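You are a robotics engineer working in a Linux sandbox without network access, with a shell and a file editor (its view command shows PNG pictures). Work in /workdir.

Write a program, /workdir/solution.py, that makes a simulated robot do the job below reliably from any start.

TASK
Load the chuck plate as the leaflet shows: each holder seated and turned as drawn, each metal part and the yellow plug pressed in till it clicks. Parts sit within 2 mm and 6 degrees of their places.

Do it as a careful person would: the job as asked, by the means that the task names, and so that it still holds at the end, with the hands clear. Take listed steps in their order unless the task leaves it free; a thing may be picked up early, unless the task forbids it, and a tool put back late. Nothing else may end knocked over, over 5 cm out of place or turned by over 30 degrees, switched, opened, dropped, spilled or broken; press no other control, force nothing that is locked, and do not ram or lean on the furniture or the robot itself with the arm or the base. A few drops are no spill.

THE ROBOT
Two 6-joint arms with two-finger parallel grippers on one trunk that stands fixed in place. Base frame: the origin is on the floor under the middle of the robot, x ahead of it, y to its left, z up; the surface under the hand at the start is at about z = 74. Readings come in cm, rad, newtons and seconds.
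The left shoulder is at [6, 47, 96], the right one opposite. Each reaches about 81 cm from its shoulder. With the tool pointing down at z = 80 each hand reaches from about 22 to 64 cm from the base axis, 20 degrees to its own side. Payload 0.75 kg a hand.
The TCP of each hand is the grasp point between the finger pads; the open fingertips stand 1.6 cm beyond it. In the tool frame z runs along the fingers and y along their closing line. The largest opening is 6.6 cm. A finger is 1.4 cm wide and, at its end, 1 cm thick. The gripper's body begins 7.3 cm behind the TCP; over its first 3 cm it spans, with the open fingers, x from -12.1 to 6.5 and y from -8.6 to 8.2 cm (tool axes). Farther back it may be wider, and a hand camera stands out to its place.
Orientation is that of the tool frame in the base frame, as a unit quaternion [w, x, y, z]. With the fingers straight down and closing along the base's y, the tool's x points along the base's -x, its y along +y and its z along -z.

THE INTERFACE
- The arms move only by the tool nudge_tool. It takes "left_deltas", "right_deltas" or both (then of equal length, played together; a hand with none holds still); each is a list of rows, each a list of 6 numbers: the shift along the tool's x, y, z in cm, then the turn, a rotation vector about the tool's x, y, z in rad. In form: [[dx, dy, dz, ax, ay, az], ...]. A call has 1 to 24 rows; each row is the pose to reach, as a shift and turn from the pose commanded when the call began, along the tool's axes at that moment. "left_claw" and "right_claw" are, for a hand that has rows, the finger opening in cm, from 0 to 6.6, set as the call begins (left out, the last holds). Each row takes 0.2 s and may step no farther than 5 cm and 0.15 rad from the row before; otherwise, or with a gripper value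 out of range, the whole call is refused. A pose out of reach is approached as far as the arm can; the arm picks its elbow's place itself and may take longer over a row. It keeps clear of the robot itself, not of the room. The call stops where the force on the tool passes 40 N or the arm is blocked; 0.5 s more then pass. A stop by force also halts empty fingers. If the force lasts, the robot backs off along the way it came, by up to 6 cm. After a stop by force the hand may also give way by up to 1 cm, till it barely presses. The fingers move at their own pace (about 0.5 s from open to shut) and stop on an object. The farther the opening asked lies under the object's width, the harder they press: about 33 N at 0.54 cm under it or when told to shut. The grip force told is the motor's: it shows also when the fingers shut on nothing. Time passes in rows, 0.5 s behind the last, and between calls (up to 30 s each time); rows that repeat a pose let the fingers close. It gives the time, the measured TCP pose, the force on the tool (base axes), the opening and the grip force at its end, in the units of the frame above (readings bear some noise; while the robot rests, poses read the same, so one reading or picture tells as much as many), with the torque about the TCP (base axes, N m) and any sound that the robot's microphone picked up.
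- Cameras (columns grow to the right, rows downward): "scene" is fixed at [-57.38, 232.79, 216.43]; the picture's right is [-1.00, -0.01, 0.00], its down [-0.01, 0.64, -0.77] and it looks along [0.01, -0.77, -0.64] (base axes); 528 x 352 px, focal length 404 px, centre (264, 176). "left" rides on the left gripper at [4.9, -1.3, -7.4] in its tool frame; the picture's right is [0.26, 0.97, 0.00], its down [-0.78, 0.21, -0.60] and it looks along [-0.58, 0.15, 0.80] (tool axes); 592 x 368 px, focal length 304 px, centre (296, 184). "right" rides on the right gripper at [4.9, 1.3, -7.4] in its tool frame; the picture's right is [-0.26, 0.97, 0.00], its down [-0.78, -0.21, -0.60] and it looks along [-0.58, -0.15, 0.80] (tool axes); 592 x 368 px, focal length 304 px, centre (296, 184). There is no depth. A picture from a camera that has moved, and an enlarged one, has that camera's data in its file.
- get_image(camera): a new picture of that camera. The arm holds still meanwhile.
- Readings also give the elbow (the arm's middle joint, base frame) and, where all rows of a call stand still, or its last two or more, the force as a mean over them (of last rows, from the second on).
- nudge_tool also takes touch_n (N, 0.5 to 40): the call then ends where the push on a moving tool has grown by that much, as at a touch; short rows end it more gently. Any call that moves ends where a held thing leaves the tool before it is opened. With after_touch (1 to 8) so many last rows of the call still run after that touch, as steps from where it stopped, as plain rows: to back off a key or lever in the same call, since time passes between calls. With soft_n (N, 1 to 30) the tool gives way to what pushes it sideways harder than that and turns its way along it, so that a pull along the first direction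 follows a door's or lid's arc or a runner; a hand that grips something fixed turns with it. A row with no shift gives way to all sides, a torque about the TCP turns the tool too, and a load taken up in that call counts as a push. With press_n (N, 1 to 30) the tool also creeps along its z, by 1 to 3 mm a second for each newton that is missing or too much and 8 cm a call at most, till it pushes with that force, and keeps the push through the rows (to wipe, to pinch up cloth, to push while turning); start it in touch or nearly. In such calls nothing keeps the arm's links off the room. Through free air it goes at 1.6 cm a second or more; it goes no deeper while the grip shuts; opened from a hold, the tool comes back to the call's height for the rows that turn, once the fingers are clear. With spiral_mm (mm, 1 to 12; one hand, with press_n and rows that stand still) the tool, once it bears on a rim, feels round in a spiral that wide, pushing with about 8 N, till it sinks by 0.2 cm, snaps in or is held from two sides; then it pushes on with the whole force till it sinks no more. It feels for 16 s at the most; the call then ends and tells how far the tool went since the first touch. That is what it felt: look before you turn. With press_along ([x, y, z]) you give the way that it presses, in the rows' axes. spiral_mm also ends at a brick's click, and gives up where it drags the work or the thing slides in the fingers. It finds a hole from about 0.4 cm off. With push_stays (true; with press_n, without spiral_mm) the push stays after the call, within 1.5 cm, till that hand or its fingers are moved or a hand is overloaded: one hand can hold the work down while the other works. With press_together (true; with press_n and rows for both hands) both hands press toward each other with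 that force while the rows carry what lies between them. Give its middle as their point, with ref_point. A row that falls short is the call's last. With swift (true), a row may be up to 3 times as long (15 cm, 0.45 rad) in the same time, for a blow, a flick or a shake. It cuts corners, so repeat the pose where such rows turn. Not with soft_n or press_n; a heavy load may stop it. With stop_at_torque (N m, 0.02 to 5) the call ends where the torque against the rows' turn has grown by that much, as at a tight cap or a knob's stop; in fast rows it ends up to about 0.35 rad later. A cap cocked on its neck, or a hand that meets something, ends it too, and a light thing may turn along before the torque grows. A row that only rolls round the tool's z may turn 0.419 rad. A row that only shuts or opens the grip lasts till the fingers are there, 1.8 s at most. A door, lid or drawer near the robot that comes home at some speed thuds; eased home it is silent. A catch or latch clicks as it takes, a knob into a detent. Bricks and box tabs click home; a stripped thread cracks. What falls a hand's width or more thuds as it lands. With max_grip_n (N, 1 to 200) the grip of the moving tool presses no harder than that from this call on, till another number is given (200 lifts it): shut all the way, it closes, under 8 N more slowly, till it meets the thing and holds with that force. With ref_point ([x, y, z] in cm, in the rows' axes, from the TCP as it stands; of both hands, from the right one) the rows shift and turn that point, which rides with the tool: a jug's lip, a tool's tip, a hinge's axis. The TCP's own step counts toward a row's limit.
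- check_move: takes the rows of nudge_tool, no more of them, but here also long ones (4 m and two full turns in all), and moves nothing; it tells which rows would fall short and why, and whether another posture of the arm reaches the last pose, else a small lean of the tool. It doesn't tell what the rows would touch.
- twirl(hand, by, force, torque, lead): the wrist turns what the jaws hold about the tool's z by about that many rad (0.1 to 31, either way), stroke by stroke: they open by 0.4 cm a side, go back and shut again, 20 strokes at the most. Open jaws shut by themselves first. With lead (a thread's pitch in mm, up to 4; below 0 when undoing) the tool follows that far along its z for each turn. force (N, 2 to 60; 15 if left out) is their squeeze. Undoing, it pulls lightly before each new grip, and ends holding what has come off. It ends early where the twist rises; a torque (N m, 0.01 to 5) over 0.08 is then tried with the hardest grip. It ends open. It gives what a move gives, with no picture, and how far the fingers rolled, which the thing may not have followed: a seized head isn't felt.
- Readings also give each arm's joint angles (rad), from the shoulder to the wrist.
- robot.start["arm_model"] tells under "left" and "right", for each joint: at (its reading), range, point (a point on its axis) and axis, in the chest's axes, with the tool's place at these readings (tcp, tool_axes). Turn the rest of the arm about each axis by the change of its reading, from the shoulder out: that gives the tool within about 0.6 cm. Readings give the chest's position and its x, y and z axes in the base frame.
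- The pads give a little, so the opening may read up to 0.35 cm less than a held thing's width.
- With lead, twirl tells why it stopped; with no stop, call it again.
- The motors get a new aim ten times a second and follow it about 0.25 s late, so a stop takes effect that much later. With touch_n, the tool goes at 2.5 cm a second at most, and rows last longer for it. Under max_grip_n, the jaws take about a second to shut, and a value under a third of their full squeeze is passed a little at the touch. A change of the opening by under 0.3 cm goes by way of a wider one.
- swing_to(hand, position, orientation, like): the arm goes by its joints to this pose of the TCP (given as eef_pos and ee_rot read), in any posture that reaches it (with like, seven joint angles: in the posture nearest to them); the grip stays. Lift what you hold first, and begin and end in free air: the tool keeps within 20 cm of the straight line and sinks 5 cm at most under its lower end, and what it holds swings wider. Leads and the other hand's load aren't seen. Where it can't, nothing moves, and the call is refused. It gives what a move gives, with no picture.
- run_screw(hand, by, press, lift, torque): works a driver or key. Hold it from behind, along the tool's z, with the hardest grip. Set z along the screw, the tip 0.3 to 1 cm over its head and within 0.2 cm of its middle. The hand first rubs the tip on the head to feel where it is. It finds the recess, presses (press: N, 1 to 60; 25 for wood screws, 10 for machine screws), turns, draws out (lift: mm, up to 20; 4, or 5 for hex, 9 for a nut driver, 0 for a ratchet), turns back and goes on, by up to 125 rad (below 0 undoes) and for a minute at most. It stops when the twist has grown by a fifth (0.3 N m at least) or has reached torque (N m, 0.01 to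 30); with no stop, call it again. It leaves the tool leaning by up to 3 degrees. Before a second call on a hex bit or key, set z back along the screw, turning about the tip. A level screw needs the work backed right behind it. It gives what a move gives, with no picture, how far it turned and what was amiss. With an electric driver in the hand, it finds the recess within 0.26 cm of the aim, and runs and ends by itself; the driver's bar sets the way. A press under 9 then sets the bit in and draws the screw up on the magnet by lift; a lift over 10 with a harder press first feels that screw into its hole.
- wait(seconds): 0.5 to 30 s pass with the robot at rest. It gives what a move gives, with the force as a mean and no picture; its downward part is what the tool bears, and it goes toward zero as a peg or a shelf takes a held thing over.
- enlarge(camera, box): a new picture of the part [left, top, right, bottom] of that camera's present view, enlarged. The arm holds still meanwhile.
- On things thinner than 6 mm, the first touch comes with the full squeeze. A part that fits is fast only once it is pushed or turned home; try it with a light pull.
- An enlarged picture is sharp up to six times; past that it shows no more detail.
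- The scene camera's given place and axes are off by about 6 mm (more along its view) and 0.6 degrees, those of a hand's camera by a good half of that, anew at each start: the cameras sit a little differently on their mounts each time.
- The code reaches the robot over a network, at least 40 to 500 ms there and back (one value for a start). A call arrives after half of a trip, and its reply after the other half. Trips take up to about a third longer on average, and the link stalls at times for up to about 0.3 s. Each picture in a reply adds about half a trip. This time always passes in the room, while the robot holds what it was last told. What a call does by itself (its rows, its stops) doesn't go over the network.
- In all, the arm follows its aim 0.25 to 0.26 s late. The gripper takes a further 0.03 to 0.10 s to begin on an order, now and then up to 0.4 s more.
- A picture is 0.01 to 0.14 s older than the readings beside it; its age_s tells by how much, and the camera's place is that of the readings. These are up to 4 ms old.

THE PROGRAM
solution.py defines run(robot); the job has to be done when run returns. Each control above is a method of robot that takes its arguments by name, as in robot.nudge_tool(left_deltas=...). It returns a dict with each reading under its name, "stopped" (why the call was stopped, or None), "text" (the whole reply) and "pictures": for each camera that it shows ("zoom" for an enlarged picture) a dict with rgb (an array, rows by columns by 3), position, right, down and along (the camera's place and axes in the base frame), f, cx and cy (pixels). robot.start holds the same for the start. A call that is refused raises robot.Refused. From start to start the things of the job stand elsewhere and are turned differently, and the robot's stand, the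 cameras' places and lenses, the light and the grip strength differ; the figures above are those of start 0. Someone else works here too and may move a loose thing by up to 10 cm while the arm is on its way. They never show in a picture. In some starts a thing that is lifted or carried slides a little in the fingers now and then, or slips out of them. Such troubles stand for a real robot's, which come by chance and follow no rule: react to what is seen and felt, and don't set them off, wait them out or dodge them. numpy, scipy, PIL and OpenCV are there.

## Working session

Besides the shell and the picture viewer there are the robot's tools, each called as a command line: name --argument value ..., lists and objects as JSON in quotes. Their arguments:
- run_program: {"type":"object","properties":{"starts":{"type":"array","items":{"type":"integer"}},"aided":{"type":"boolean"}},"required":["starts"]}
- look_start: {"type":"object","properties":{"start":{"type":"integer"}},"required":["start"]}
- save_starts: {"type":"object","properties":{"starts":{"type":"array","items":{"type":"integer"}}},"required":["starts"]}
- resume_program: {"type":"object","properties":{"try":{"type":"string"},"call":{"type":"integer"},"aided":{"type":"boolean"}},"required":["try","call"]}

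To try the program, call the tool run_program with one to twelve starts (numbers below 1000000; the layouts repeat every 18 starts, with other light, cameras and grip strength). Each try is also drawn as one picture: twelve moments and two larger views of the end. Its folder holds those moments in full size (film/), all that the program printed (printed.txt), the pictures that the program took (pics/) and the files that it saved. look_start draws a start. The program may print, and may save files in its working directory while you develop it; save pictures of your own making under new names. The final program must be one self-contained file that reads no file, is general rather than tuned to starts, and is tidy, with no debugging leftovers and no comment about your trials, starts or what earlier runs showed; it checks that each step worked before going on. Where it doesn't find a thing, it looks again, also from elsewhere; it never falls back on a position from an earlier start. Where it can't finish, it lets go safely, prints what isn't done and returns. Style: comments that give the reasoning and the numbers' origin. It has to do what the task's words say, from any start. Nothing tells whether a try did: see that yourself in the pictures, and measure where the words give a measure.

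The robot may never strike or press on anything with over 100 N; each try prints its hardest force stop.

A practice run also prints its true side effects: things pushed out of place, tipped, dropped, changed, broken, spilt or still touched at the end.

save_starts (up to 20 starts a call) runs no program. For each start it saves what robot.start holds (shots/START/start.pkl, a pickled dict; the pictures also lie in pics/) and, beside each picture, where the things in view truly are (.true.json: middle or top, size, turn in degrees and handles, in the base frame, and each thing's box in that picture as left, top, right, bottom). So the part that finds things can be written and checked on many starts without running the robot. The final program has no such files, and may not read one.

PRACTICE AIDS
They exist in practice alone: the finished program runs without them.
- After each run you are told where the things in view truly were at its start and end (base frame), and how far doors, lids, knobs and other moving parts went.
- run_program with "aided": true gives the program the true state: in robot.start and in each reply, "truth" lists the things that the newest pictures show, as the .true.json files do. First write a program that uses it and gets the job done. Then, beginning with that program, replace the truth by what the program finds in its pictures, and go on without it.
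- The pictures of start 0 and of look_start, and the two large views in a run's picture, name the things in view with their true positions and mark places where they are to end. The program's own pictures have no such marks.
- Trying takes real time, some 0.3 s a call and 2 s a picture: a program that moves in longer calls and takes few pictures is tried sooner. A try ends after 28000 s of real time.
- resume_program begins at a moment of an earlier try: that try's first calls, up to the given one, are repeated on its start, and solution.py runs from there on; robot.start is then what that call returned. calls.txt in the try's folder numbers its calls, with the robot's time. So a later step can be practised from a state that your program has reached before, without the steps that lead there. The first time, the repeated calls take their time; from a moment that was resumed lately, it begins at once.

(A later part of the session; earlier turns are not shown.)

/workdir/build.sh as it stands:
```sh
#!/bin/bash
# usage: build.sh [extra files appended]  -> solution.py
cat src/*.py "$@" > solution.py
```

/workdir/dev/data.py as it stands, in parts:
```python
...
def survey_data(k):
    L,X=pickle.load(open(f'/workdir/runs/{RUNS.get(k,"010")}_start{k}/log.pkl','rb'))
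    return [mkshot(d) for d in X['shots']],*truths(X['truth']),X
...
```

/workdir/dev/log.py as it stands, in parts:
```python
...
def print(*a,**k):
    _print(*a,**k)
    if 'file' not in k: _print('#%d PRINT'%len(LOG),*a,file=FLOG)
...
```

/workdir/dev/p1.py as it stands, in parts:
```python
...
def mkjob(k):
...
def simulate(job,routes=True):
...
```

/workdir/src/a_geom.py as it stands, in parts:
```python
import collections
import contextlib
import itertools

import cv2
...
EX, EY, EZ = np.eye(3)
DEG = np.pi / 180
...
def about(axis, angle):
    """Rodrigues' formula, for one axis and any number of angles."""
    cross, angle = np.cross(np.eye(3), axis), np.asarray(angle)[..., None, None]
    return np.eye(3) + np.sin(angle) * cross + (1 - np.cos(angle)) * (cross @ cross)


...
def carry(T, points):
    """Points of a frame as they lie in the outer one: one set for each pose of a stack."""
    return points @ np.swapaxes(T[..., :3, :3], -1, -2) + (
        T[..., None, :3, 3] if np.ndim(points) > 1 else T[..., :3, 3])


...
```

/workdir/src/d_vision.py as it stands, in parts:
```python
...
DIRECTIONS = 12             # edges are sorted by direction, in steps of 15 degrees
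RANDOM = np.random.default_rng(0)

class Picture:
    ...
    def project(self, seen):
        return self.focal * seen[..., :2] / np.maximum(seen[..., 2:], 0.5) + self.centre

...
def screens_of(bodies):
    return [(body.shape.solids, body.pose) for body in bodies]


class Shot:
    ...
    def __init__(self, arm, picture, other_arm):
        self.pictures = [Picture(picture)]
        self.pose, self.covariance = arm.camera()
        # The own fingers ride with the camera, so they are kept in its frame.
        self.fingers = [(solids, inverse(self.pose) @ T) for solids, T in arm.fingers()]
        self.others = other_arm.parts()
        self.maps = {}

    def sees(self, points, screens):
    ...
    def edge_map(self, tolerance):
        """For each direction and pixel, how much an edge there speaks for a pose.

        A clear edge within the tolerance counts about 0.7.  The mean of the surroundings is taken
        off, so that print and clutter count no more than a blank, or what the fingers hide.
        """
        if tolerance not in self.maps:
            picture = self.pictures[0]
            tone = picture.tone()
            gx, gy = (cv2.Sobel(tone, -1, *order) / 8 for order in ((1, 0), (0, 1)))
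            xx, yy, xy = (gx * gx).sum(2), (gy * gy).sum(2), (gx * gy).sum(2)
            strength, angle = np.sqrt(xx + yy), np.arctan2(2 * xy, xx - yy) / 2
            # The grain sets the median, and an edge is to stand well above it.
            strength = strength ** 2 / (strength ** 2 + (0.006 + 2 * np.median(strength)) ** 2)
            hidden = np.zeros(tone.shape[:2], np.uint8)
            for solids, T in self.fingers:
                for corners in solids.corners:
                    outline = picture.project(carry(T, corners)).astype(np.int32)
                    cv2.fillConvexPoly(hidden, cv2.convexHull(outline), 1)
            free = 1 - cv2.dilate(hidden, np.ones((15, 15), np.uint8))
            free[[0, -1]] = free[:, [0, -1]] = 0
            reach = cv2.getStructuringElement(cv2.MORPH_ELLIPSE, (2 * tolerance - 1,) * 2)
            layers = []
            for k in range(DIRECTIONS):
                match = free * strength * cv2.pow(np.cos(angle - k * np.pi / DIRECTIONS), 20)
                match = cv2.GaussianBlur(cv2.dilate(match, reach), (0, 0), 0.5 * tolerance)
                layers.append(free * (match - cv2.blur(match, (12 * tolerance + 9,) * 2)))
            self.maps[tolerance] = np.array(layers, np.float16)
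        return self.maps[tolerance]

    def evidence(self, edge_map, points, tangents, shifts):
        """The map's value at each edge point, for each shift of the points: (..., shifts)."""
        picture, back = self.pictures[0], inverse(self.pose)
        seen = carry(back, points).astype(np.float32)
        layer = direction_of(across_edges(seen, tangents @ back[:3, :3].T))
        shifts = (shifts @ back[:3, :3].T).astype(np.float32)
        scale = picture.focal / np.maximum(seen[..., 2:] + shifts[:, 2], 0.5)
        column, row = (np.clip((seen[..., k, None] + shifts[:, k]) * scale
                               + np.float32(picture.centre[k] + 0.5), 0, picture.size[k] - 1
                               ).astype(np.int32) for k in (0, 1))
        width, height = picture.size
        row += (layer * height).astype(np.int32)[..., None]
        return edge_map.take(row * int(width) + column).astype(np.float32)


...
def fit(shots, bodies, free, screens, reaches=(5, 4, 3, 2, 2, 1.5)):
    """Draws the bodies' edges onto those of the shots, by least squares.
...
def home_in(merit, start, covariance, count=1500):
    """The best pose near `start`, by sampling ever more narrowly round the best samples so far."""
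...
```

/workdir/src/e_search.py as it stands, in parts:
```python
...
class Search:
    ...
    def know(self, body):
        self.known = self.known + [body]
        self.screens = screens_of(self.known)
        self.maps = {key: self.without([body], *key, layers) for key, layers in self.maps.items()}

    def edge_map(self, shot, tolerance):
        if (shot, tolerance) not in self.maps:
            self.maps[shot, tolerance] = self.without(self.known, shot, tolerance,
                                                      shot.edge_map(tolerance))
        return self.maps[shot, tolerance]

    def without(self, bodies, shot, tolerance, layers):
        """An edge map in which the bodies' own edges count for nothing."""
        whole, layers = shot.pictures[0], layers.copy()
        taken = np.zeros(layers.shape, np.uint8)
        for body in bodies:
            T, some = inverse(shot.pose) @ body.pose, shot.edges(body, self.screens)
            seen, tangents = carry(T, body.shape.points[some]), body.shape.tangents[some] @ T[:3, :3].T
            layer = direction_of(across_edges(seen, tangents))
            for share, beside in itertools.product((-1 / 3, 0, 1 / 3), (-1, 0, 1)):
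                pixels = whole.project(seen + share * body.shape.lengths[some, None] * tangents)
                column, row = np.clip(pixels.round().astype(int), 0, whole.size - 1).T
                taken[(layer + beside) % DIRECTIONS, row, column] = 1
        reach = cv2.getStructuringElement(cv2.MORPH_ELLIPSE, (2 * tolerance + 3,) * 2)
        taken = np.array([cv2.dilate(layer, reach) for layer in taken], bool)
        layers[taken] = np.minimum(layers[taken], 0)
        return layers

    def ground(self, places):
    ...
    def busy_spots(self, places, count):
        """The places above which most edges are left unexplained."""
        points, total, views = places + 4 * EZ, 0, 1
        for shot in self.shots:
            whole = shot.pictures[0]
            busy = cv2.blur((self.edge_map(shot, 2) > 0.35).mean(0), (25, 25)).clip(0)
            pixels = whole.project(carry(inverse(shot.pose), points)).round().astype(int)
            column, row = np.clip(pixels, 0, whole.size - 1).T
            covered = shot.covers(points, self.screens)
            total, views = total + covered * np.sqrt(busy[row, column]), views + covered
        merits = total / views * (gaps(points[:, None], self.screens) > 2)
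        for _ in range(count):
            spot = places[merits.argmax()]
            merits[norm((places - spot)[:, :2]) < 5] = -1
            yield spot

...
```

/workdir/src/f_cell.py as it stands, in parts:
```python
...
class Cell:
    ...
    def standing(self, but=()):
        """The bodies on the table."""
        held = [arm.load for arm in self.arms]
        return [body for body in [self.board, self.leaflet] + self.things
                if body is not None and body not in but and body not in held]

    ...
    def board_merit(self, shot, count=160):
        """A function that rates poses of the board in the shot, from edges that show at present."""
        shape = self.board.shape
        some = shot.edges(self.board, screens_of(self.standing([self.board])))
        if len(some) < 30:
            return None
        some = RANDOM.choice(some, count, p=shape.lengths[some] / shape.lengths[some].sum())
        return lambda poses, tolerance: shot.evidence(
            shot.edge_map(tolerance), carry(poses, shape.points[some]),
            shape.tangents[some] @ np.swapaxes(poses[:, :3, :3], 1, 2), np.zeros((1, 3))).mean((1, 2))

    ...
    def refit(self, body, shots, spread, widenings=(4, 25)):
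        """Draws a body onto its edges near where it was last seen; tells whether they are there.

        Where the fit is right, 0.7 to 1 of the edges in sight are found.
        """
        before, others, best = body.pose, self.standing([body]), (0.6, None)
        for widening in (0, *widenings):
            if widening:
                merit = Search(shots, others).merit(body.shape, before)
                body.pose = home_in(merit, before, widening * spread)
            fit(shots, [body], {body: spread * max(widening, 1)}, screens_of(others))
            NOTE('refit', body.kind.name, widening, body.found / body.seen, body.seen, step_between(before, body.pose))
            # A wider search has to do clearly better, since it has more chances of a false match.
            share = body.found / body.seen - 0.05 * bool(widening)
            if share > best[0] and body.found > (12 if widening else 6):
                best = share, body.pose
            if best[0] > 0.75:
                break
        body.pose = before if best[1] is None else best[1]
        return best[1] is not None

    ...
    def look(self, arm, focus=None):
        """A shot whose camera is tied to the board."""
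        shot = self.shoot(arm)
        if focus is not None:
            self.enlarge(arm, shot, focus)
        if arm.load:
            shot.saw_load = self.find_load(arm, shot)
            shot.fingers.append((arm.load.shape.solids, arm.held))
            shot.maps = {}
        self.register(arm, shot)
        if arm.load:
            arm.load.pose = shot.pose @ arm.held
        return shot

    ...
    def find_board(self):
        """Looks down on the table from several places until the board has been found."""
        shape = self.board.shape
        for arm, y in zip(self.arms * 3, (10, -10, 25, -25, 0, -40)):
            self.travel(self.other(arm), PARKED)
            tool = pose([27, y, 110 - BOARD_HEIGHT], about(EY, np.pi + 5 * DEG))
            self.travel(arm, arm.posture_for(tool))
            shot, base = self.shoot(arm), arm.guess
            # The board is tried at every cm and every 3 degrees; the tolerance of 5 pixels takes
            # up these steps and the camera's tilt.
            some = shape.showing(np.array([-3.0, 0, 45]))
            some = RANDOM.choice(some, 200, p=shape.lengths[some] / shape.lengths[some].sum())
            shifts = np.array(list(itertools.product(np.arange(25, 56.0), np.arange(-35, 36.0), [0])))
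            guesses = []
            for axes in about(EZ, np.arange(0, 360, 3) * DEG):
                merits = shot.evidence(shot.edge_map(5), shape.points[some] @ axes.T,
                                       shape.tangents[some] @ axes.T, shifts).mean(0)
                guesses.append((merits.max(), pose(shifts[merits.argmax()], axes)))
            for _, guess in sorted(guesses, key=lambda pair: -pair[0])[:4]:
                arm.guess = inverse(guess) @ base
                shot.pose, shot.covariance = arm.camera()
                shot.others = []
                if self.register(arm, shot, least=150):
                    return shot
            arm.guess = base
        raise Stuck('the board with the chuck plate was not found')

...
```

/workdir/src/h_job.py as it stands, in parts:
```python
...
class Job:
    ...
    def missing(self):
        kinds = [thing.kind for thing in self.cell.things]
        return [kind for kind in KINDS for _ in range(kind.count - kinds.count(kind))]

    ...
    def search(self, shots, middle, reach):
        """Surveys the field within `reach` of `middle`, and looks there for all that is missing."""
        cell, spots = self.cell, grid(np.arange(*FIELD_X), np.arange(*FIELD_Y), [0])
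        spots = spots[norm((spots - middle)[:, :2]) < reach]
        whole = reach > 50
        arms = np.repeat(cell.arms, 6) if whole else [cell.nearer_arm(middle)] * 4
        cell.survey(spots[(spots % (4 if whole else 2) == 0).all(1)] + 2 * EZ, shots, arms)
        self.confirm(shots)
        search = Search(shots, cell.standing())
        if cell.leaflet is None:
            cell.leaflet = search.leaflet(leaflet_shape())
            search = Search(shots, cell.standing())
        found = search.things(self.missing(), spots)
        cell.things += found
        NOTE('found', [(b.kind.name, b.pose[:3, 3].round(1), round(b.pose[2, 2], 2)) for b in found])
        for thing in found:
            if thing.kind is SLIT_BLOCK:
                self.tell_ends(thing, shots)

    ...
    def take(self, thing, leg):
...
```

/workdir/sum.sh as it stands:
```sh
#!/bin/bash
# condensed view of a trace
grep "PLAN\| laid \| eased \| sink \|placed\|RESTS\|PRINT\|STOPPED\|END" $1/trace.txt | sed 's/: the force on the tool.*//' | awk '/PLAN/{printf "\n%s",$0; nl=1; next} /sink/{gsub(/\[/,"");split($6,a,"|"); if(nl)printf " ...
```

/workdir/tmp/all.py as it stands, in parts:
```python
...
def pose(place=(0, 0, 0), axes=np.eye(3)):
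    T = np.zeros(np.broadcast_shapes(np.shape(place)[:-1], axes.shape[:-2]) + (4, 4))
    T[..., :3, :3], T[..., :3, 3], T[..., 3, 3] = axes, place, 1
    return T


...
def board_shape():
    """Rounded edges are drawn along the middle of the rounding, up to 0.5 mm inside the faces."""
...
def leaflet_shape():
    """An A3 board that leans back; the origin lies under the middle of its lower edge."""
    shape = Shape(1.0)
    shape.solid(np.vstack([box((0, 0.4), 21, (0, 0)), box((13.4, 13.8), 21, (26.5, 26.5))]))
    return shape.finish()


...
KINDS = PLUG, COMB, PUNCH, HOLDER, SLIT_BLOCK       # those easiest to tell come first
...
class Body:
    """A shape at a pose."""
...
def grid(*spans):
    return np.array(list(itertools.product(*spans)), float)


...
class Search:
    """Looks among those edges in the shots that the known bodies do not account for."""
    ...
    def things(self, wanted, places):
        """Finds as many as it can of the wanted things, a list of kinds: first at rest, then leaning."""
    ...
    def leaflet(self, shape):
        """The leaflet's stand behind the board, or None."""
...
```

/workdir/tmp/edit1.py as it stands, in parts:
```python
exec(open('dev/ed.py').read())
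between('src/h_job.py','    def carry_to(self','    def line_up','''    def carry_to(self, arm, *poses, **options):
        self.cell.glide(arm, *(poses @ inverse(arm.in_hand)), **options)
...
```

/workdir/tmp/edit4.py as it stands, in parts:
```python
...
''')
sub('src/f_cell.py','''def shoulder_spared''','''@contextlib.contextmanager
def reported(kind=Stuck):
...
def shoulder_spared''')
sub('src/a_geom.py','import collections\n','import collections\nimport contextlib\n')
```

```bash
cd /workdir; cat dev/prod.py dev/data.py dev/p1.py; /usr/bin/time -v python dev/d2.py 7 2>&1 | grep -E "found|Maximum res|Elapsed"; /usr/bin/time -v python dev/p1.py 7 2>&1 | grep -E "Maximum res|Elapsed"
```

```text
import glob,os,sys,pickle,time
os.environ.setdefault('OMP_NUM_THREADS','1')
sys.path.insert(0,'/workdir')
exec(compile(''.join(open(f).read() for f in sorted(glob.glob('/workdir/src/*.py'))),'/workdir/tmp/all.py','exec'))
open('/workdir/tmp/all.py','w').write(''.join(open(f).read() for f in sorted(glob.glob('/workdir/src/*.py'))))
from tools import sheet,loadpics
np.set_printoptions(precision=3,suppress=True,linewidth=200)
# offline access to the survey data
RUNS={0:'006',1:'006',2:'007',5:'008',10:'008',16:'008'}
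NAMES={'sprung holder':'holder','slit block':'slit block','brass comb':'comb','dovetail punch':'punch','blanking plug':'plug','chuck plate leaflet':'leaflet'}
def mkshot(d):
    s=Shot.__new__(Shot); s.pictures=[Picture(p) for p in d['pics']]; s.pose=d['pose']; s.covariance=d['cov']; s.maps={}
    s.fingers=[(FINGER_SOLIDS,T) for T in d['fingers']]
    s.others=[(S,T) for S,T in zip((PALM_SOLIDS,FOREARM_SOLIDS,FINGER_SOLIDS,FINGER_SOLIDS),d['others'])]; s.registered=d['reg']
    return s
def truths(lists):
    out=[]; P=None
    for L in lists:
        for t in L or []:
            if t['name']=='chuck plate': P=np.array([*t['centre'][:2],75])
    for L in lists:
        for t in L or []:
            if t['name'] in NAMES and not any(n==NAMES[t['name']] and norm(c-(np.array(t['centre'])-P))<1 for n,c,_,_ in out): out.append((NAMES[t['name']],np.array(t['centre'])-P,t['yaw'],t['tilt']))
    return out,P
def survey_data(k):
    L,X=pickle.load(open(f'/workdir/runs/{RUNS.get(k,"010")}_start{k}/log.pkl','rb'))
    return [mkshot(d) for d in X['shots']],*truths(X['truth']),X
def overlay(shot,bodies,pic=0,scale=1,screens=()):
    p=shot.pictures[pic]; im=cv2.resize(np.ascontiguousarray((255*(p.rgb[:,:,::-1]/255.)**0.8).astype(np.uint8)),None,fx=scale,fy=scale,interpolation=cv2.INTER_CUBIC)
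    for b,c in zip(bodies,itertools.cycle([(0,0,255),(0,255,0),(255,0,255),(255,255,0),(0,255,255),(255,128,0)])):
        some=shot.edges(b,list(screens)+screens_of([o for o in bodies if o is not b]))
        for u,v in (p.project(carry(inverse(shot.pose)@b.pose,b.shape.points[some]))+.5)*scale-.5:
            if 0<=u<im.shape[1]-1 and 0<=v<im.shape[0]-1: im[int(v+.5),int(u+.5)]=c
    return cv2.rotate(im,cv2.ROTATE_180)
exec(open('dev/prod.py').read()); exec(open('dev/data.py').read())
KN={k.name:k for k in KINDS}; _s=open('dev/log.py').read(); exec(_s[_s.index('def descr'):_s.index('def PLANNED')])
def mkjob(k):
    L,X=pickle.load(open(f'/workdir/runs/{RUNS.get(k,"010")}_start{k}/log.pkl','rb'))
    class R: start=X['start']
    job=Job(R); cell=job.cell; F,Lp,P=pickle.load(open(f'tmp/found{k}.pkl','rb'))
    for a,(g,e,s) in zip(cell.arms,X['arms']): a.guess,a.errors,a.spread=g,e,s; a.q=PARKED.copy()
    cell.leaflet=Body(leaflet_shape(),Lp); cell.things=[Body(KN[n].shape,p,KN[n]) for n,p in F]; cell.surveyed=True
    for b in cell.things:
        if b.kind is SLIT_BLOCK and k in(0,2,4,9,15): b.pose=b.pose@pose(axes=about(EX,np.pi))
    return job
def mkcell(k): return mkjob(k).cell
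def setq(a,q): a.q=q-a.joint_errors(q,a.errors); a.q=q-a.joint_errors(a.q,a.errors)
def simulate(job,routes=True):
    cell=job.cell; out=[]
    for n in range(30):
        p=job.next_plan()
        if not p: break
        a,G,w,use,site,last=p.legs[0]; th=p.thing; msg=descr(p)
        if routes and use!=DRAG:
          try:
            setq(cell.other(a),PARKED); a.opening=opening_for(w); cell.route(a,a.posture_for(drawn_back(th.pose@G,BACK_OFF)))
            a.load,a.opening,a.held=th,w,inverse(a.eye)@inverse(G); path=a.posture_for(raised(th.pose@G,np.linspace(0,LIFT,12)))
            if burden(path[0],a.weight)>a.strength: path=shoulder_spared(path)
            setq(a,path[-1]); t=time.time(); legs=cell.route(a,a.posture_for(raised(site,mouth_of(th.kind,site)+2.8)@G))
            if len(legs)>3 or time.time()-t>3: msg+=' R%d/%.0fs/room%.1f'%(len(legs),time.time()-t,cell.room(a,np.vstack(legs)).min())
          except Stuck as e: msg+=' NOROUTE(%s)'%('loaded' if a.load else 'empty')
          a.load=None; setq(a,a.posture_for(drawn_back(site@G,BACK_OFF))); 
        th.pose=site; job.reached|={g for g in sum(STEPS,[]) if g.holds(th)}; job.note_fitted()
        if p.cost>7 or 'R' in msg: out.append(msg)
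    return len(job.fitted),out
if __name__=='__main__':
  for k in map(int,sys.argv[1:]):
    job=mkjob(k); t=time.time(); n,out=simulate(job)
    print(k,'done',n,'t%.0f'%(time.time()-t),'\n    '.join(['']+out),flush=True)
```

```bash
cd /workdir; ls runs/034_start55 runs/034_start68; for s in 57 69 71; do echo == $s; ./sum.sh runs/034_start$s; done; cat /sys/fs/cgroup/memory.max /sys/fs/cgroup/memory.events /sys/fs/cgroup/memory.peak 2>/dev/null; df -h /workdir; du -sh runs
```

```text
runs/034_start55:
pics
printed.txt
solution.py
trace.txt

runs/034_start68:
pics
printed.txt
solution.py
trace.txt
== 57

#39 PLAN lder 4.4 [l5.0 11>10 b0.90>0.75 e1.03>1.58@1,14]
   #51 PRINT the holder slipped out of the fingers
   #51 PRINT the holder has not reached its place
#62 PLAN lder 4.7 [l5.0 10>10 b0.92>0.74 e0.91>1.58@1,14]
    0:4.60 0:4.13 0:3.67 0:3.27 0:2.83 0:2.38 0:2.01 0:1.74 0:1.45 0:1.14 0:0.81 0:0.42 0:0.39 4:0.38 8:0.38 
   #94 placed False [0.04 -0.06 0.01|0.3 0.2 0.0]
   #98 RESTS [ 0.82 13.49  5.8 ] [-0.01  0.01  1.  ]
#98 PLAN lder 7.1 [r5.0 20>20 b0.94>0.60 e1.00>1.99@1,-14]
   #112 PRINT the holder has slid in the fingers
#112 PLAN lder 4.8 [r5.0 HELD[ 0.1 -0.1  2.8] 21>22 b0.57>0.60 e1.90>2.00@1,-14]
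    0:4.50 0:4.00 0:3.59 0:3.08 0:2.60 0:2.05 0:1.46 0:0.87 0:0.36 0:0.02 0:-0.02 4:-0.02 8:-0.02 
   #130 placed False [-0.01 -0.01 0.02|0.2 -0.2 0.3]
   #134 RESTS [  0.79 -13.43   5.74] [-0.   -0.01  1.  ]
#134 PLAN lder 18.4 [l5.0 DRAG[0.  1.8 4.3] 12>12 b0.58>0.52 e1.72>1.91@6,22L; l5.0 50>40 b0.63>0.84 e2.16>1.38@1,4]
   #146 RESTS [ 6.52 21.78  2.82] [0. 1. 0.]
#146 PLAN lder 10.5 [l5.0 50>40 b0.63>0.84 e2.15>1.37@1,4]
   #160 PRINT the holder has slid in the fingers
#160 PLAN lder 10.4 [l5.0 HELD[ 0. -0.  3.] 40>43 b0.82>0.91 e1.32>1.27@1,-4U; r5.0 10>10 b0.74>0.87 e1.60>1.12@1,4]
    0:4.40 0:3.92 0:3.34 0:2.90 0:2.42 0:1.69 0:1.24 0:1.05 0:0.64 0:0.22 0:0.03 0:0.02 4:0.02 8:0.01 
   #185 placed False [0.03 0.04 0.05|0.0 0.1 -0.3]
   #189 RESTS [ 0.79 -4.53  5.82] [-0.   -0.01  1.  ]
#189 PLAN lder 4.3 [r5.0 9>10 b0.74>0.87 e1.59>1.12@1,4]
    0:4.55 0:3.86 0:3.27 0:2.78 0:2.35 0:1.87 0:1.54 0:0.98 0:0.40 0:0.00 0:0.00 4:0.00 8:-0.00 
   #221 placed False [0.04 -0.02 -0.02|0.1 0.3 0.1]
   #225 RESTS [0.8  4.48 5.69] [-0.   -0.03  1.  ]
#225 PLAN unch 5.6 [r4.9 21>20 b0.96>0.67 e1.46>1.96@1,-14]
   #237 PRINT the dovetail punch has slid in the fingers
#237 PLAN unch 4.6 [r4.9 HELD[-0.   0.1  0.8] 21>21 b0.65>0.67 e1.89>1.95@1,-14]
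    0:2.45 0:1.89 0:1.26 0:0.74 0:0.20 0:0.04 0:0.07 4:0.04 8:-0.03 
   #253 placed True [0.05 -0.01 -0.05|0.3 -0.5 -0.2]
   #257 RESTS [  0.79 -13.48  12.16] [ 0.01 -0.    1.  ]
#257 PLAN lock 5.6 [r2.5 29>30 b0.80>0.92 e1.48>1.01@1,14]
    0:2.53 0:1.84 0:1.21 0:1.10 3:0.71 3:0.10 3:0.09 7:0.05 
   #285 placed True [-0.01 -0.28 0.10|-0.6 0.3 -0.2]
   #289 RESTS [ 0.95 13.73 13.4 ] [0.   0.02 1.  ]
#289 PLAN comb 5.4 [r4.9 20>20 b0.45>0.95 e2.47>1.34@1,4]
   #302 PRINT the brass comb has slid in the fingers
#302 PLAN comb 5.0 [r4.9 HELD[0.  0.1 1.1] 19>22 b0.95>0.95 e1.26>1.36@1,4]
    0:2.48 0:1.67 0:1.04 0:0.29 0:0.06 0:0.06 4:0.07 8:0.07 12:0.07 16:-0.00 
   #320 placed True [-0.00 -0.04 0.00|0.1 -0.1 0.0]
   #324 RESTS [ 0.81  4.56 11.63] [ 0.01 -0.    1.  ]
#324 PLAN plug 6.5 [r2.2 3>0 b0.58>0.64 e1.75>1.46@1,-4]
   #328 PRINT things have moved near the plug
#328 PLAN plug 6.5 [r2.2 1>0 b0.57>0.64 e1.75>1.46@1,-4]
   #340 PRINT the plug has slid in the fingers
#340 PLAN plug 7.7 [r2.2 HELD[0.2 0.2 2. ] 2>4 b0.64>0.63 e1.35>1.51@1,-4]
    0:1.87 0:1.38 0:0.64 0:0.08 0:-0.02 4:-0.02 8:-0.01 12:-0.15 
   #353 placed True [0.04 -0.10 -0.24|-0.3 -0.1 -0.0]
   #357 RESTS [ 0.8  -4.5   5.53] [-0.02 -0.01  1.  ]
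   #368 PRINT The chuck plate is loaded.
   #368 END cpu 222

== 69

#41 PLAN lder 4.1 [r5.0 0>0 b0.59>0.71 e1.96>1.63@1,-14]
   #55 PRINT the holder has slid in the fingers
#55 PLAN lder 4.3 [r5.0 HELD[ 0.  -0.1  2.7] 0>1 b0.70>0.71 e1.58>1.63@1,-14]
    0:4.53 0:4.10 0:3.58 0:3.06 0:2.65 0:2.21 0:1.69 0:1.06 0:0.61 0:0.15 0:0.02 4:0.02 8:0.01 
   #73 placed False [0.01 -0.01 0.02|-0.2 0.1 0.3]
   #77 RESTS [  0.77 -13.5    5.8 ] [ 0.01 -0.01  1.  ]
#77 PLAN lder 4.1 [l5.0 0>0 b0.80>0.72 e1.38>1.60@1,14]
   #90 PRINT the holder has slid in the fingers
#90 PLAN lder 4.4 [l5.0 HELD[-0.1 -0.1  3.3] 0>1 b0.70>0.72 e1.51>1.59@1,14]
    0:4.48 0:4.00 0:3.39 0:2.86 0:2.39 0:1.90 0:1.39 0:0.92 0:0.41 0:0.13 0:0.04 4:0.04 8:0.04 
   #108 placed False [-0.02 0.01 0.04|0.1 0.1 0.0]
   #112 RESTS [ 0.72 13.55  5.86] [-0.01 -0.    1.  ]
#112 PLAN lder 9.3 [r5.0 40>40 b0.99>0.90 e0.94>1.14@1,4]
#123 PLAN lder 7.2 [r5.0 HELD[ 0.  -0.4  3.2] 37>41 b1.00>0.90 e0.71>1.12@1,4]
   #126 STOPPED the right arm: stopped in row 3 (right hand)
    0:4.24 0:3.78 0:3.44 0:2.96 0:2.57 0:2.14 0:1.67 0:1.12 0:0.70 0:0.21 0:-0.06 0:0.32 4:0.11 4:-0.05 4:-0.03 8:-0.03 
   #149 placed False [0.00 -0.04 0.02|0.1 0.1 -0.0]
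   #153 RESTS [0.93 4.45 5.7 ] [-0.   -0.02  1.  ]
#153 PLAN lock 7.3 [r2.5 40>40 b0.44>0.97 e2.39>0.93@1,14]
    0:2.75 0:2.26 0:1.91 0:1.56 0:1.10 0:0.82 0:0.13 0:0.06 4:0.05 8:0.05 12:-0.08 
   #184 placed True [0.00 -0.05 0.00|-0.3 0.3 -0.1]
   #188 RESTS [ 0.84 13.53 13.46] [0.   0.01 1.  ]
#188 PLAN comb 6.2 [r4.9 20>20 b0.86>1.03 e1.43>1.09@1,4]
    0:2.45 0:1.66 0:1.12 0:0.70 0:0.13 0:0.14 4:0.13 8:0.13 12:0.05 
   #213 placed True [-0.02 -0.02 0.03|0.1 -0.2 0.2]
   #217 RESTS [ 0.8   4.51 11.7 ] [0.01 0.02 1.  ]
#217 PLAN unch 5.0 [r4.9 1>0 b0.95>0.80 e1.27>1.58@1,-14]
    0:2.42 0:1.84 0:1.28 0:0.78 0:0.30 0:0.07 0:0.07 4:0.05 8:-0.07 
   #248 placed True [0.00 0.00 -0.04|0.1 -0.4 -0.1]
   #252 RESTS [  0.73 -13.54  12.18] [ 0.01 -0.    1.  ]
#252 PLAN plug 6.6 [r2.2 0>0 b0.61>0.69 e1.64>1.24@1,-4]
    0:1.91 0:1.49 0:0.99 0:0.55 0:0.19 0:0.09 4:-0.06 4:-0.05 8:-0.06 12:-0.09 16:-0.09 20:-0.15 
   #282 placed True [-0.03 -0.03 -0.09|-0.7 0.4 -0.1]
   #286 RESTS [ 0.81 -4.54  5.41] [0.01 0.02 1.  ]
   #294 PRINT The chuck plate is loaded.
   #294 END cpu 165

== 71

#38 PLAN lder 4.2 [l5.0 0>0 b0.80>0.79 e1.37>1.38@1,14]
    0:4.62 0:4.16 0:3.71 0:3.16 0:2.68 0:2.31 0:1.87 0:1.37 0:0.89 0:0.47 0:0.02 0:0.17 4:0.04 8:0.04 
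   #73 placed False [-0.03 -0.02 -0.02|0.0 0.2 -0.0]
   #77 RESTS [ 0.72 13.49  5.76] [-0.01  0.01  1.  ]
#77 PLAN lder 5.6 [l5.0 30>30 b0.92>0.86 e1.09>1.26@1,4]
    0:4.51 0:4.09 0:3.48 0:2.83 0:2.14 0:1.37 0:1.03 0:0.52 0:-0.01 0:-0.03 4:-0.01 8:-0.01 
   #105 placed False [-0.03 0.03 0.00|0.0 -0.1 0.2]
   #109 RESTS [0.82 4.54 5.75] [ 0.   -0.01  1.  ]
#109 PLAN lder 27.2 [r5.5 MK[-2.   0.7  2.2] 19>19 b0.94>0.67 e0.84>1.81@9,-20L; r5.0 40>50 b0.62>0.58 e2.11>2.17@1,-14]
#120 PLAN lder 13.6 [r5.5 HELD[-1.7  0.4  2.3] 19>0 b0.94>0.68 e0.78>1.79@9,-20L; r5.0 40>50 b0.62>0.58 e2.11>2.17@1,-14]
   #132 laid [ 6.    4.94  4.05  3.05  2.14  1.21  0.23 -0.02 -0.13]
   #136 RESTS [  9.06 -20.17   2.86] [0.   1.   0.01]
#136 PLAN lder 6.8 [r5.0 39>50 b0.62>0.58 e2.12>2.17@1,-14]
    0:4.31 0:3.69 0:2.95 0:2.36 0:1.80 0:1.34 0:0.78 0:0.24 0:0.09 0:0.08 4:0.08 8:0.03 
   #167 placed False [0.01 -0.03 0.09|0.2 -0.2 -0.2]
   #171 RESTS [  0.83 -13.44   5.83] [-0. -0.  1.]
#171 PLAN comb 7.6 [r4.9 10>10 b0.94>1.00 e1.45>1.11@1,4]
    0:2.70 0:2.24 0:1.74 0:1.30 0:0.91 0:0.42 0:0.15 0:0.14 4:0.14 8:0.13 12:0.12 
   #200 placed True [-0.02 0.01 0.04|-0.1 0.1 -0.1]
   #204 RESTS [ 0.79  4.5  11.77] [ 0. -0.  1.]
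#204 PLAN lock 6.0 [r2.5 30>30 b0.76>0.93 e1.74>0.98@1,14]
    0:2.24 0:1.74 0:1.21 0:0.74 0:0.23 0:-0.01 0:-0.01 4:0.03 8:-0.03 12:-0.11 
   #234 placed True [0.13 -0.09 -0.05|0.1 -0.7 0.1]
   #238 RESTS [ 0.82 13.52 13.29] [-0.01  0.    1.  ]
#238 PLAN unch 4.4 [r2.5 10>10 b0.48>0.71 e2.36>1.83@1,-14]
    0:2.52 0:2.22 0:1.75 0:1.19 0:0.71 0:0.13 0:0.05 4:0.06 8:0.04 12:-0.05 
   #265 placed True [0.02 0.05 -0.10|-0.1 -0.2 0.1]
   #269 RESTS [  0.8  -13.38  12.2 ] [0.   0.01 1.  ]
#269 PLAN plug 11.9 [r2.2 9>10 b0.78>0.66 e0.86>1.36@1,-4]
    0:1.87 0:1.39 0:0.82 0:0.21 0:0.05 0:0.05 4:0.05 8:0.03 12:-0.06 
   #298 placed True [0.00 -0.03 -0.05|0.5 -0.0 -0.1]
   #302 RESTS [ 0.8  -4.5   5.52] [-0.01  0.    1.  ]
   #313 PRINT The chuck plate is loaded.
   #313 END cpu 207

Filesystem      Size  Used Avail Use% Mounted on
/dev/vda        252G  2.7G   79G   4% /
1.3G	runs
```

```bash
cd /workdir; for s in 55 58 59 62 65 67 68; do echo == $s $(wc -l < runs/034_start$s/trace.txt) $(ls runs/034_start$s/pics | wc -l); tail -2 runs/034_start$s/trace.txt | cut -c1-150; cat runs/034_start$s/printed.txt | tail -3; done; ls -la --time-style=full-iso runs/034_start*/trace.txt | awk '{print $7,$9}'
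cat > dev/m1.py <<'E'
import resource,sys
def rss(tag): print(tag,'peak MB',resource.getrusage(resource.RUSAGE_SELF).ru_maxrss//1024,flush=True)
rss('start')
exec(open('dev/prod.py').read()); exec(open('dev/data.py').read())
rss('import')
board=Body(board_shape(),pose()); LF=leaflet_shape()
for k in map(int,sys.argv[1:]):
    shots,T,P,X=survey_data(k); t=time.time(); rss('data %d shots'%len(shots))
    S=Search(shots,[board]); L=S.leaflet(LF); rss('leaflet')
    S=Search(shots,[board,L])
    F=S.things([k_ for k_ in KINDS for _ in range(k_.count)],grid(np.arange(-12,37.),np.arange(-50,42.),[0])); rss('things %d %.0fs'%(len(F),time.time()-t))
E
python dev/m1.py 5
cat > dev/m2.py <<'E'
import resource,sys
def rss(tag): print(tag,'peak MB',resource.getrusage(resource.RUSAGE_SELF).ru_maxrss//1024,flush=True)
__name__='x'
exec(open('dev/p1.py').read())
for k in map(int,sys.argv[1:]):
    job=mkjob(k); t=time.time(); rss('job'); n,out=simulate(job); rss('sim %d %.0fs'%(n,time.time()-t))
E
python dev/m2.py 7
```

```text
== 55 57 32
#41    mv r 20 t139 q [0.16 1.8  1.08] off [0.02 0.08 -0.01|0.2 -0.2 -0.1] F [10. -1. -3.] b0.46 w 6.58 
#42 reg right 0 0.93 305.71 [-0.09 -0.02 -0.03|-0.1 0.2 0.3]
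== 58 55 32
#37    mv r 13 t117 q [0.87 0.66 1.18] off [-0.04 0.09 0.13|0.1 -0.3 0.0] F [ 0. -0.  2.] b0.77 w 6.59 
#38 reg right 0 0.94 338.98 [-0.20 -0.02 -0.40|0.0 -0.2 -0.1]
== 59 56 32
#40    mv r 13 t132 q [-0.23  2.04  1.08] off [-0.02 -0.17 -0.05|0.0 -0.0 0.1] F [11.  1.  1.] b0.29 w 6.59 
#41 reg right 0 0.94 635.46 [0.02 -0.02 -0.16|-0.1 0.3 0.1]
== 62 54 32
#36    mv r 18 t122 q [0.83 0.89 0.85] off [0.10 -0.11 0.09|0.1 -0.1 0.1] F [-17.  -0.   0.] b0.77 w 6.59 
#37 reg right 0 0.75 325.16 [-0.19 0.00 0.02|-0.1 -0.1 -0.1]
== 65 50 32
#31    mv r 14 t91 q [-0.56  2.26  1.43] off [-0.09 -0.08 -0.06|-0.2 -0.0 -0.2] F [6. 0. 4.] b0.12 w 6.59 
#32 reg right 0 0.93 511.44 [-0.05 0.09 -0.05|-0.4 0.2 -0.1]
== 67 53 32
#36    mv r 10 t102 q [0.22 1.68 0.85] off [-0.03 -0.08 0.02|0.1 0.2 -0.0] F [-10.   1.  -1.] b0.51 w 6.61 
#37 reg right 0 0.88 469.08 [0.08 0.09 0.18|-0.2 -0.1 0.2]
== 68 52 32
#36    mv r 15 t109 q [-0.33  2.19  1.18] off [-0.01 -0.04 0.04|-0.1 -0.2 0.2] F [8. 0. 0.] b0.22 w 6.64 
#37 reg right 0 0.89 332.54 [0.04 -0.00 -0.08|-0.4 0.2 -0.2]
18:47:23.707482629 runs/034_start55/trace.txt
19:15:07.119539957 runs/034_start57/trace.txt
18:47:53.143483643 runs/034_start58/trace.txt
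18:47:58.319483822 runs/034_start59/trace.txt
18:46:59.451481793 runs/034_start61/trace.txt
18:47:21.683482559 runs/034_start62/trace.txt
18:47:14.367482307 runs/034_start64/trace.txt
18:52:32.307493264 runs/034_start65/trace.txt
18:47:43.903483325 runs/034_start67/trace.txt
18:47:45.059483365 runs/034_start68/trace.txt
19:10:45.319530934 runs/034_start69/trace.txt
19:13:58.203537582 runs/034_start71/trace.txt
start peak MB 10
import peak MB 115
data 13 shots peak MB 115
leaflet peak MB 493
things 7 72s peak MB 786
job peak MB 116
sim 7 22s peak MB 250
```

```bash
cd /workdir; cat dev/ed.py; cp -r src tmp/src_bak5; cat > tmp/e1.py <<'E'
exec(open('dev/ed.py').read())
import re
def rep(f,a,b):
    s=open(f).read(); assert s.count(a)==1,(f,a,s.count(a)); open(f,'w').write(s.replace(a,b))
f='src/d_vision.py'
s=open(f).read()
i=s.index("        if tolerance not in self.maps:"); j=s.index("    def evidence(")
s=s[:i]+'''        picture = self.pictures[0]
        tone = picture.tone()
        gx, gy = (cv2.Sobel(tone, -1, *order) / 8 for order in ((1, 0), (0, 1)))
        xx, yy, xy = (gx * gx).sum(2), (gy * gy).sum(2), (gx * gy).sum(2)
        strength, angle = np.sqrt(xx + yy), np.arctan2(2 * xy, xx - yy) / 2
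        # The grain sets the median, and an edge is to stand well above it.
        strength = strength ** 2 / (strength ** 2 + (0.006 + 2 * np.median(strength)) ** 2)
        hidden = np.zeros(tone.shape[:2], np.uint8)
        for solids, T in self.fingers:
            for corners in solids.corners:
                outline = picture.project(carry(T, corners)).astype(np.int32)
                cv2.fillConvexPoly(hidden, cv2.convexHull(outline), 1)
        free = 1 - cv2.dilate(hidden, np.ones((15, 15), np.uint8))
        free[[0, -1]] = free[:, [0, -1]] = 0
        reach = cv2.getStructuringElement(cv2.MORPH_ELLIPSE, (2 * tolerance - 1,) * 2)
        layers = np.zeros((DIRECTIONS, *free.shape), np.int8)
        for k, layer in enumerate(layers):
            match = free * strength * cv2.pow(np.cos(angle - k * np.pi / DIRECTIONS), 20)
            match = cv2.GaussianBlur(cv2.dilate(match, reach), (0, 0), 0.5 * tolerance)
            match -= cv2.blur(match, (12 * tolerance + 9,) * 2)
            layer[:] = np.rint(MAP_UNIT * free * match)
        return layers

'''+s[j:]
open(f,'w').write(s)
rep(f,"        self.maps = {}\n","")
rep(f,"RANDOM = np.random","MAP_UNIT = 120              # a search holds dozens of maps, so they are kept as bytes\nRANDOM = np.random")
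rep(f,"        return edge_map.take(row * int(width) + column).astype(np.float32)","        return edge_map.take(row * int(width) + column) * np.float32(1 / MAP_UNIT)")
f='src/e_search.py'
rep(f,"        self.maps = {key: self.without([body], *key, layers) for key, layers in self.maps.items()}\n","        for key in self.maps:\n            self.erase([body], *key)\n")
rep(f,'''            self.maps[shot, tolerance] = self.without(self.known, shot, tolerance,
                                                      shot.edge_map(tolerance))
''','''            self.maps[shot, tolerance] = shot.edge_map(tolerance)
            self.erase(self.known, shot, tolerance)
''')
rep(f,'''    def without(self, bodies, shot, tolerance, layers):
        """An edge map in which the bodies' own edges count for nothing."""
        whole, layers = shot.pictures[0], layers.copy()
''','''    def erase(self, bodies, shot, tolerance):
        """Makes the bodies' own edges count for nothing in one of the maps."""
        whole, layers = shot.pictures[0], self.maps[shot, tolerance]
''')
rep(f,"        layers[taken] = np.minimum(layers[taken], 0)\n        return layers\n","        layers[taken] = np.minimum(layers[taken], 0)\n")
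rep(f,"(self.edge_map(shot, 2) > 0.35)","(self.edge_map(shot, 2) > 0.35 * MAP_UNIT)")
f='src/f_cell.py'
rep(f,'''        return lambda poses, tolerance: shot.evidence(
            shot.edge_map(tolerance), carry(poses, shape.points[some]),''','''        edge_map = functools.cache(shot.edge_map)
        return lambda poses, tolerance: shot.evidence(
            edge_map(tolerance), carry(poses, shape.points[some]),''')
rep(f,"            shot.maps = {}\n","")
rep(f,'''        before, others, best = body.pose, self.standing([body]), (0.6, None)
        for widening in (0, *widenings):
            if widening:
                merit = Search(shots, others).merit(body.shape, before)
                body.pose = home_in(merit, before, widening * spread)
            fit(shots, [body], {body: spread * max(widening, 1)}, screens_of(others))
''','''        before, search, best = body.pose, Search(shots, self.standing([body])), (0.6, None)
        for widening in (0, *widenings):
            if widening:
                body.pose = home_in(search.merit(body.shape, before), before, widening * spread)
            fit(shots, [body], {body: spread * max(widening, 1)}, search.screens)
''')
rep(f,'''            guesses = []
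            for axes in about(EZ, np.arange(0, 360, 3) * DEG):
                merits = shot.evidence(shot.edge_map(5), shape''','''            guesses, edge_map = [], shot.edge_map(5)
            for axes in about(EZ, np.arange(0, 360, 3) * DEG):
                merits = shot.evidence(edge_map, shape''')
rep('src/a_geom.py',"import contextlib\n","import contextlib\nimport functools\n")
f='src/h_job.py'
rep(f,'''        search = Search(shots, cell.standing())
        if cell.leaflet is None:
            cell.leaflet = search.leaflet(leaflet_shape())
            search = Search(shots, cell.standing())
        found = search.things(self.missing(), spots)
''','''        if cell.leaflet is None:
            cell.leaflet = Search(shots, cell.standing()).leaflet(leaflet_shape())
        found = Search(shots, cell.standing()).things(self.missing(), spots)
''')
E
python tmp/e1.py; python --version; sed -i 's/S=Search(shots,\[board\]); L=S.leaflet(LF); rss/L=Search(shots,[board]).leaflet(LF); rss/' dev/m1.py; python dev/m1.py 5
```

```text
def sub(path,old,new,count=1):
    s=open(path).read(); assert old in s,(path,old[:60]); open(path,'w').write(s.replace(old,new,count))
def between(path,a,b,new):
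    s=open(path).read(); i=s.index(a); j=s.index(b,i) if b else len(s); open(path,'w').write(s[:i]+new+s[j:])
Python 3.13.15
start peak MB 10
import peak MB 115
data 13 shots peak MB 115
leaflet peak MB 231
things 7 72s peak MB 374
```

```bash
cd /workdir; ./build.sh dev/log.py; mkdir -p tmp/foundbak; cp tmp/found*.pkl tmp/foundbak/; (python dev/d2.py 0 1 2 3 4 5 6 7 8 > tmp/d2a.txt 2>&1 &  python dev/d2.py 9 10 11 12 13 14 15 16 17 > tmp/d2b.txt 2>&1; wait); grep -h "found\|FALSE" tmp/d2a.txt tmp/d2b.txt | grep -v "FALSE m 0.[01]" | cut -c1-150
```

```text
Still running in the background as job /tmp/bash_jobs.1000/3602a4e2f8fd (pid 16491).
```

```bash
cat /tmp/bash_jobs.1000/3602a4e2f8fd/stdout
```

```text
0 found 7 bad [] t 53
1 found 7 bad [] t 49
2 found 7 bad [] t 54
3 found 7 bad [] t 49
4 found 7 bad [] t 65
5 found 7 bad [] t 87
6 found 7 bad [] t 68
7 found 7 bad [] t 63
8 found 7 bad [] t 56
9 found 7 bad [] t 50
10 found 7 bad [] t 79
11 found 7 bad [] t 52
12 found 7 bad [] t 65
13 found 7 bad [] t 84
14 found 7 bad [] t 81
15 found 7 bad [] t 68
16 found 7 bad [] t 66
17 found 7 bad [] t 58
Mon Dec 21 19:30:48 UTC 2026
```

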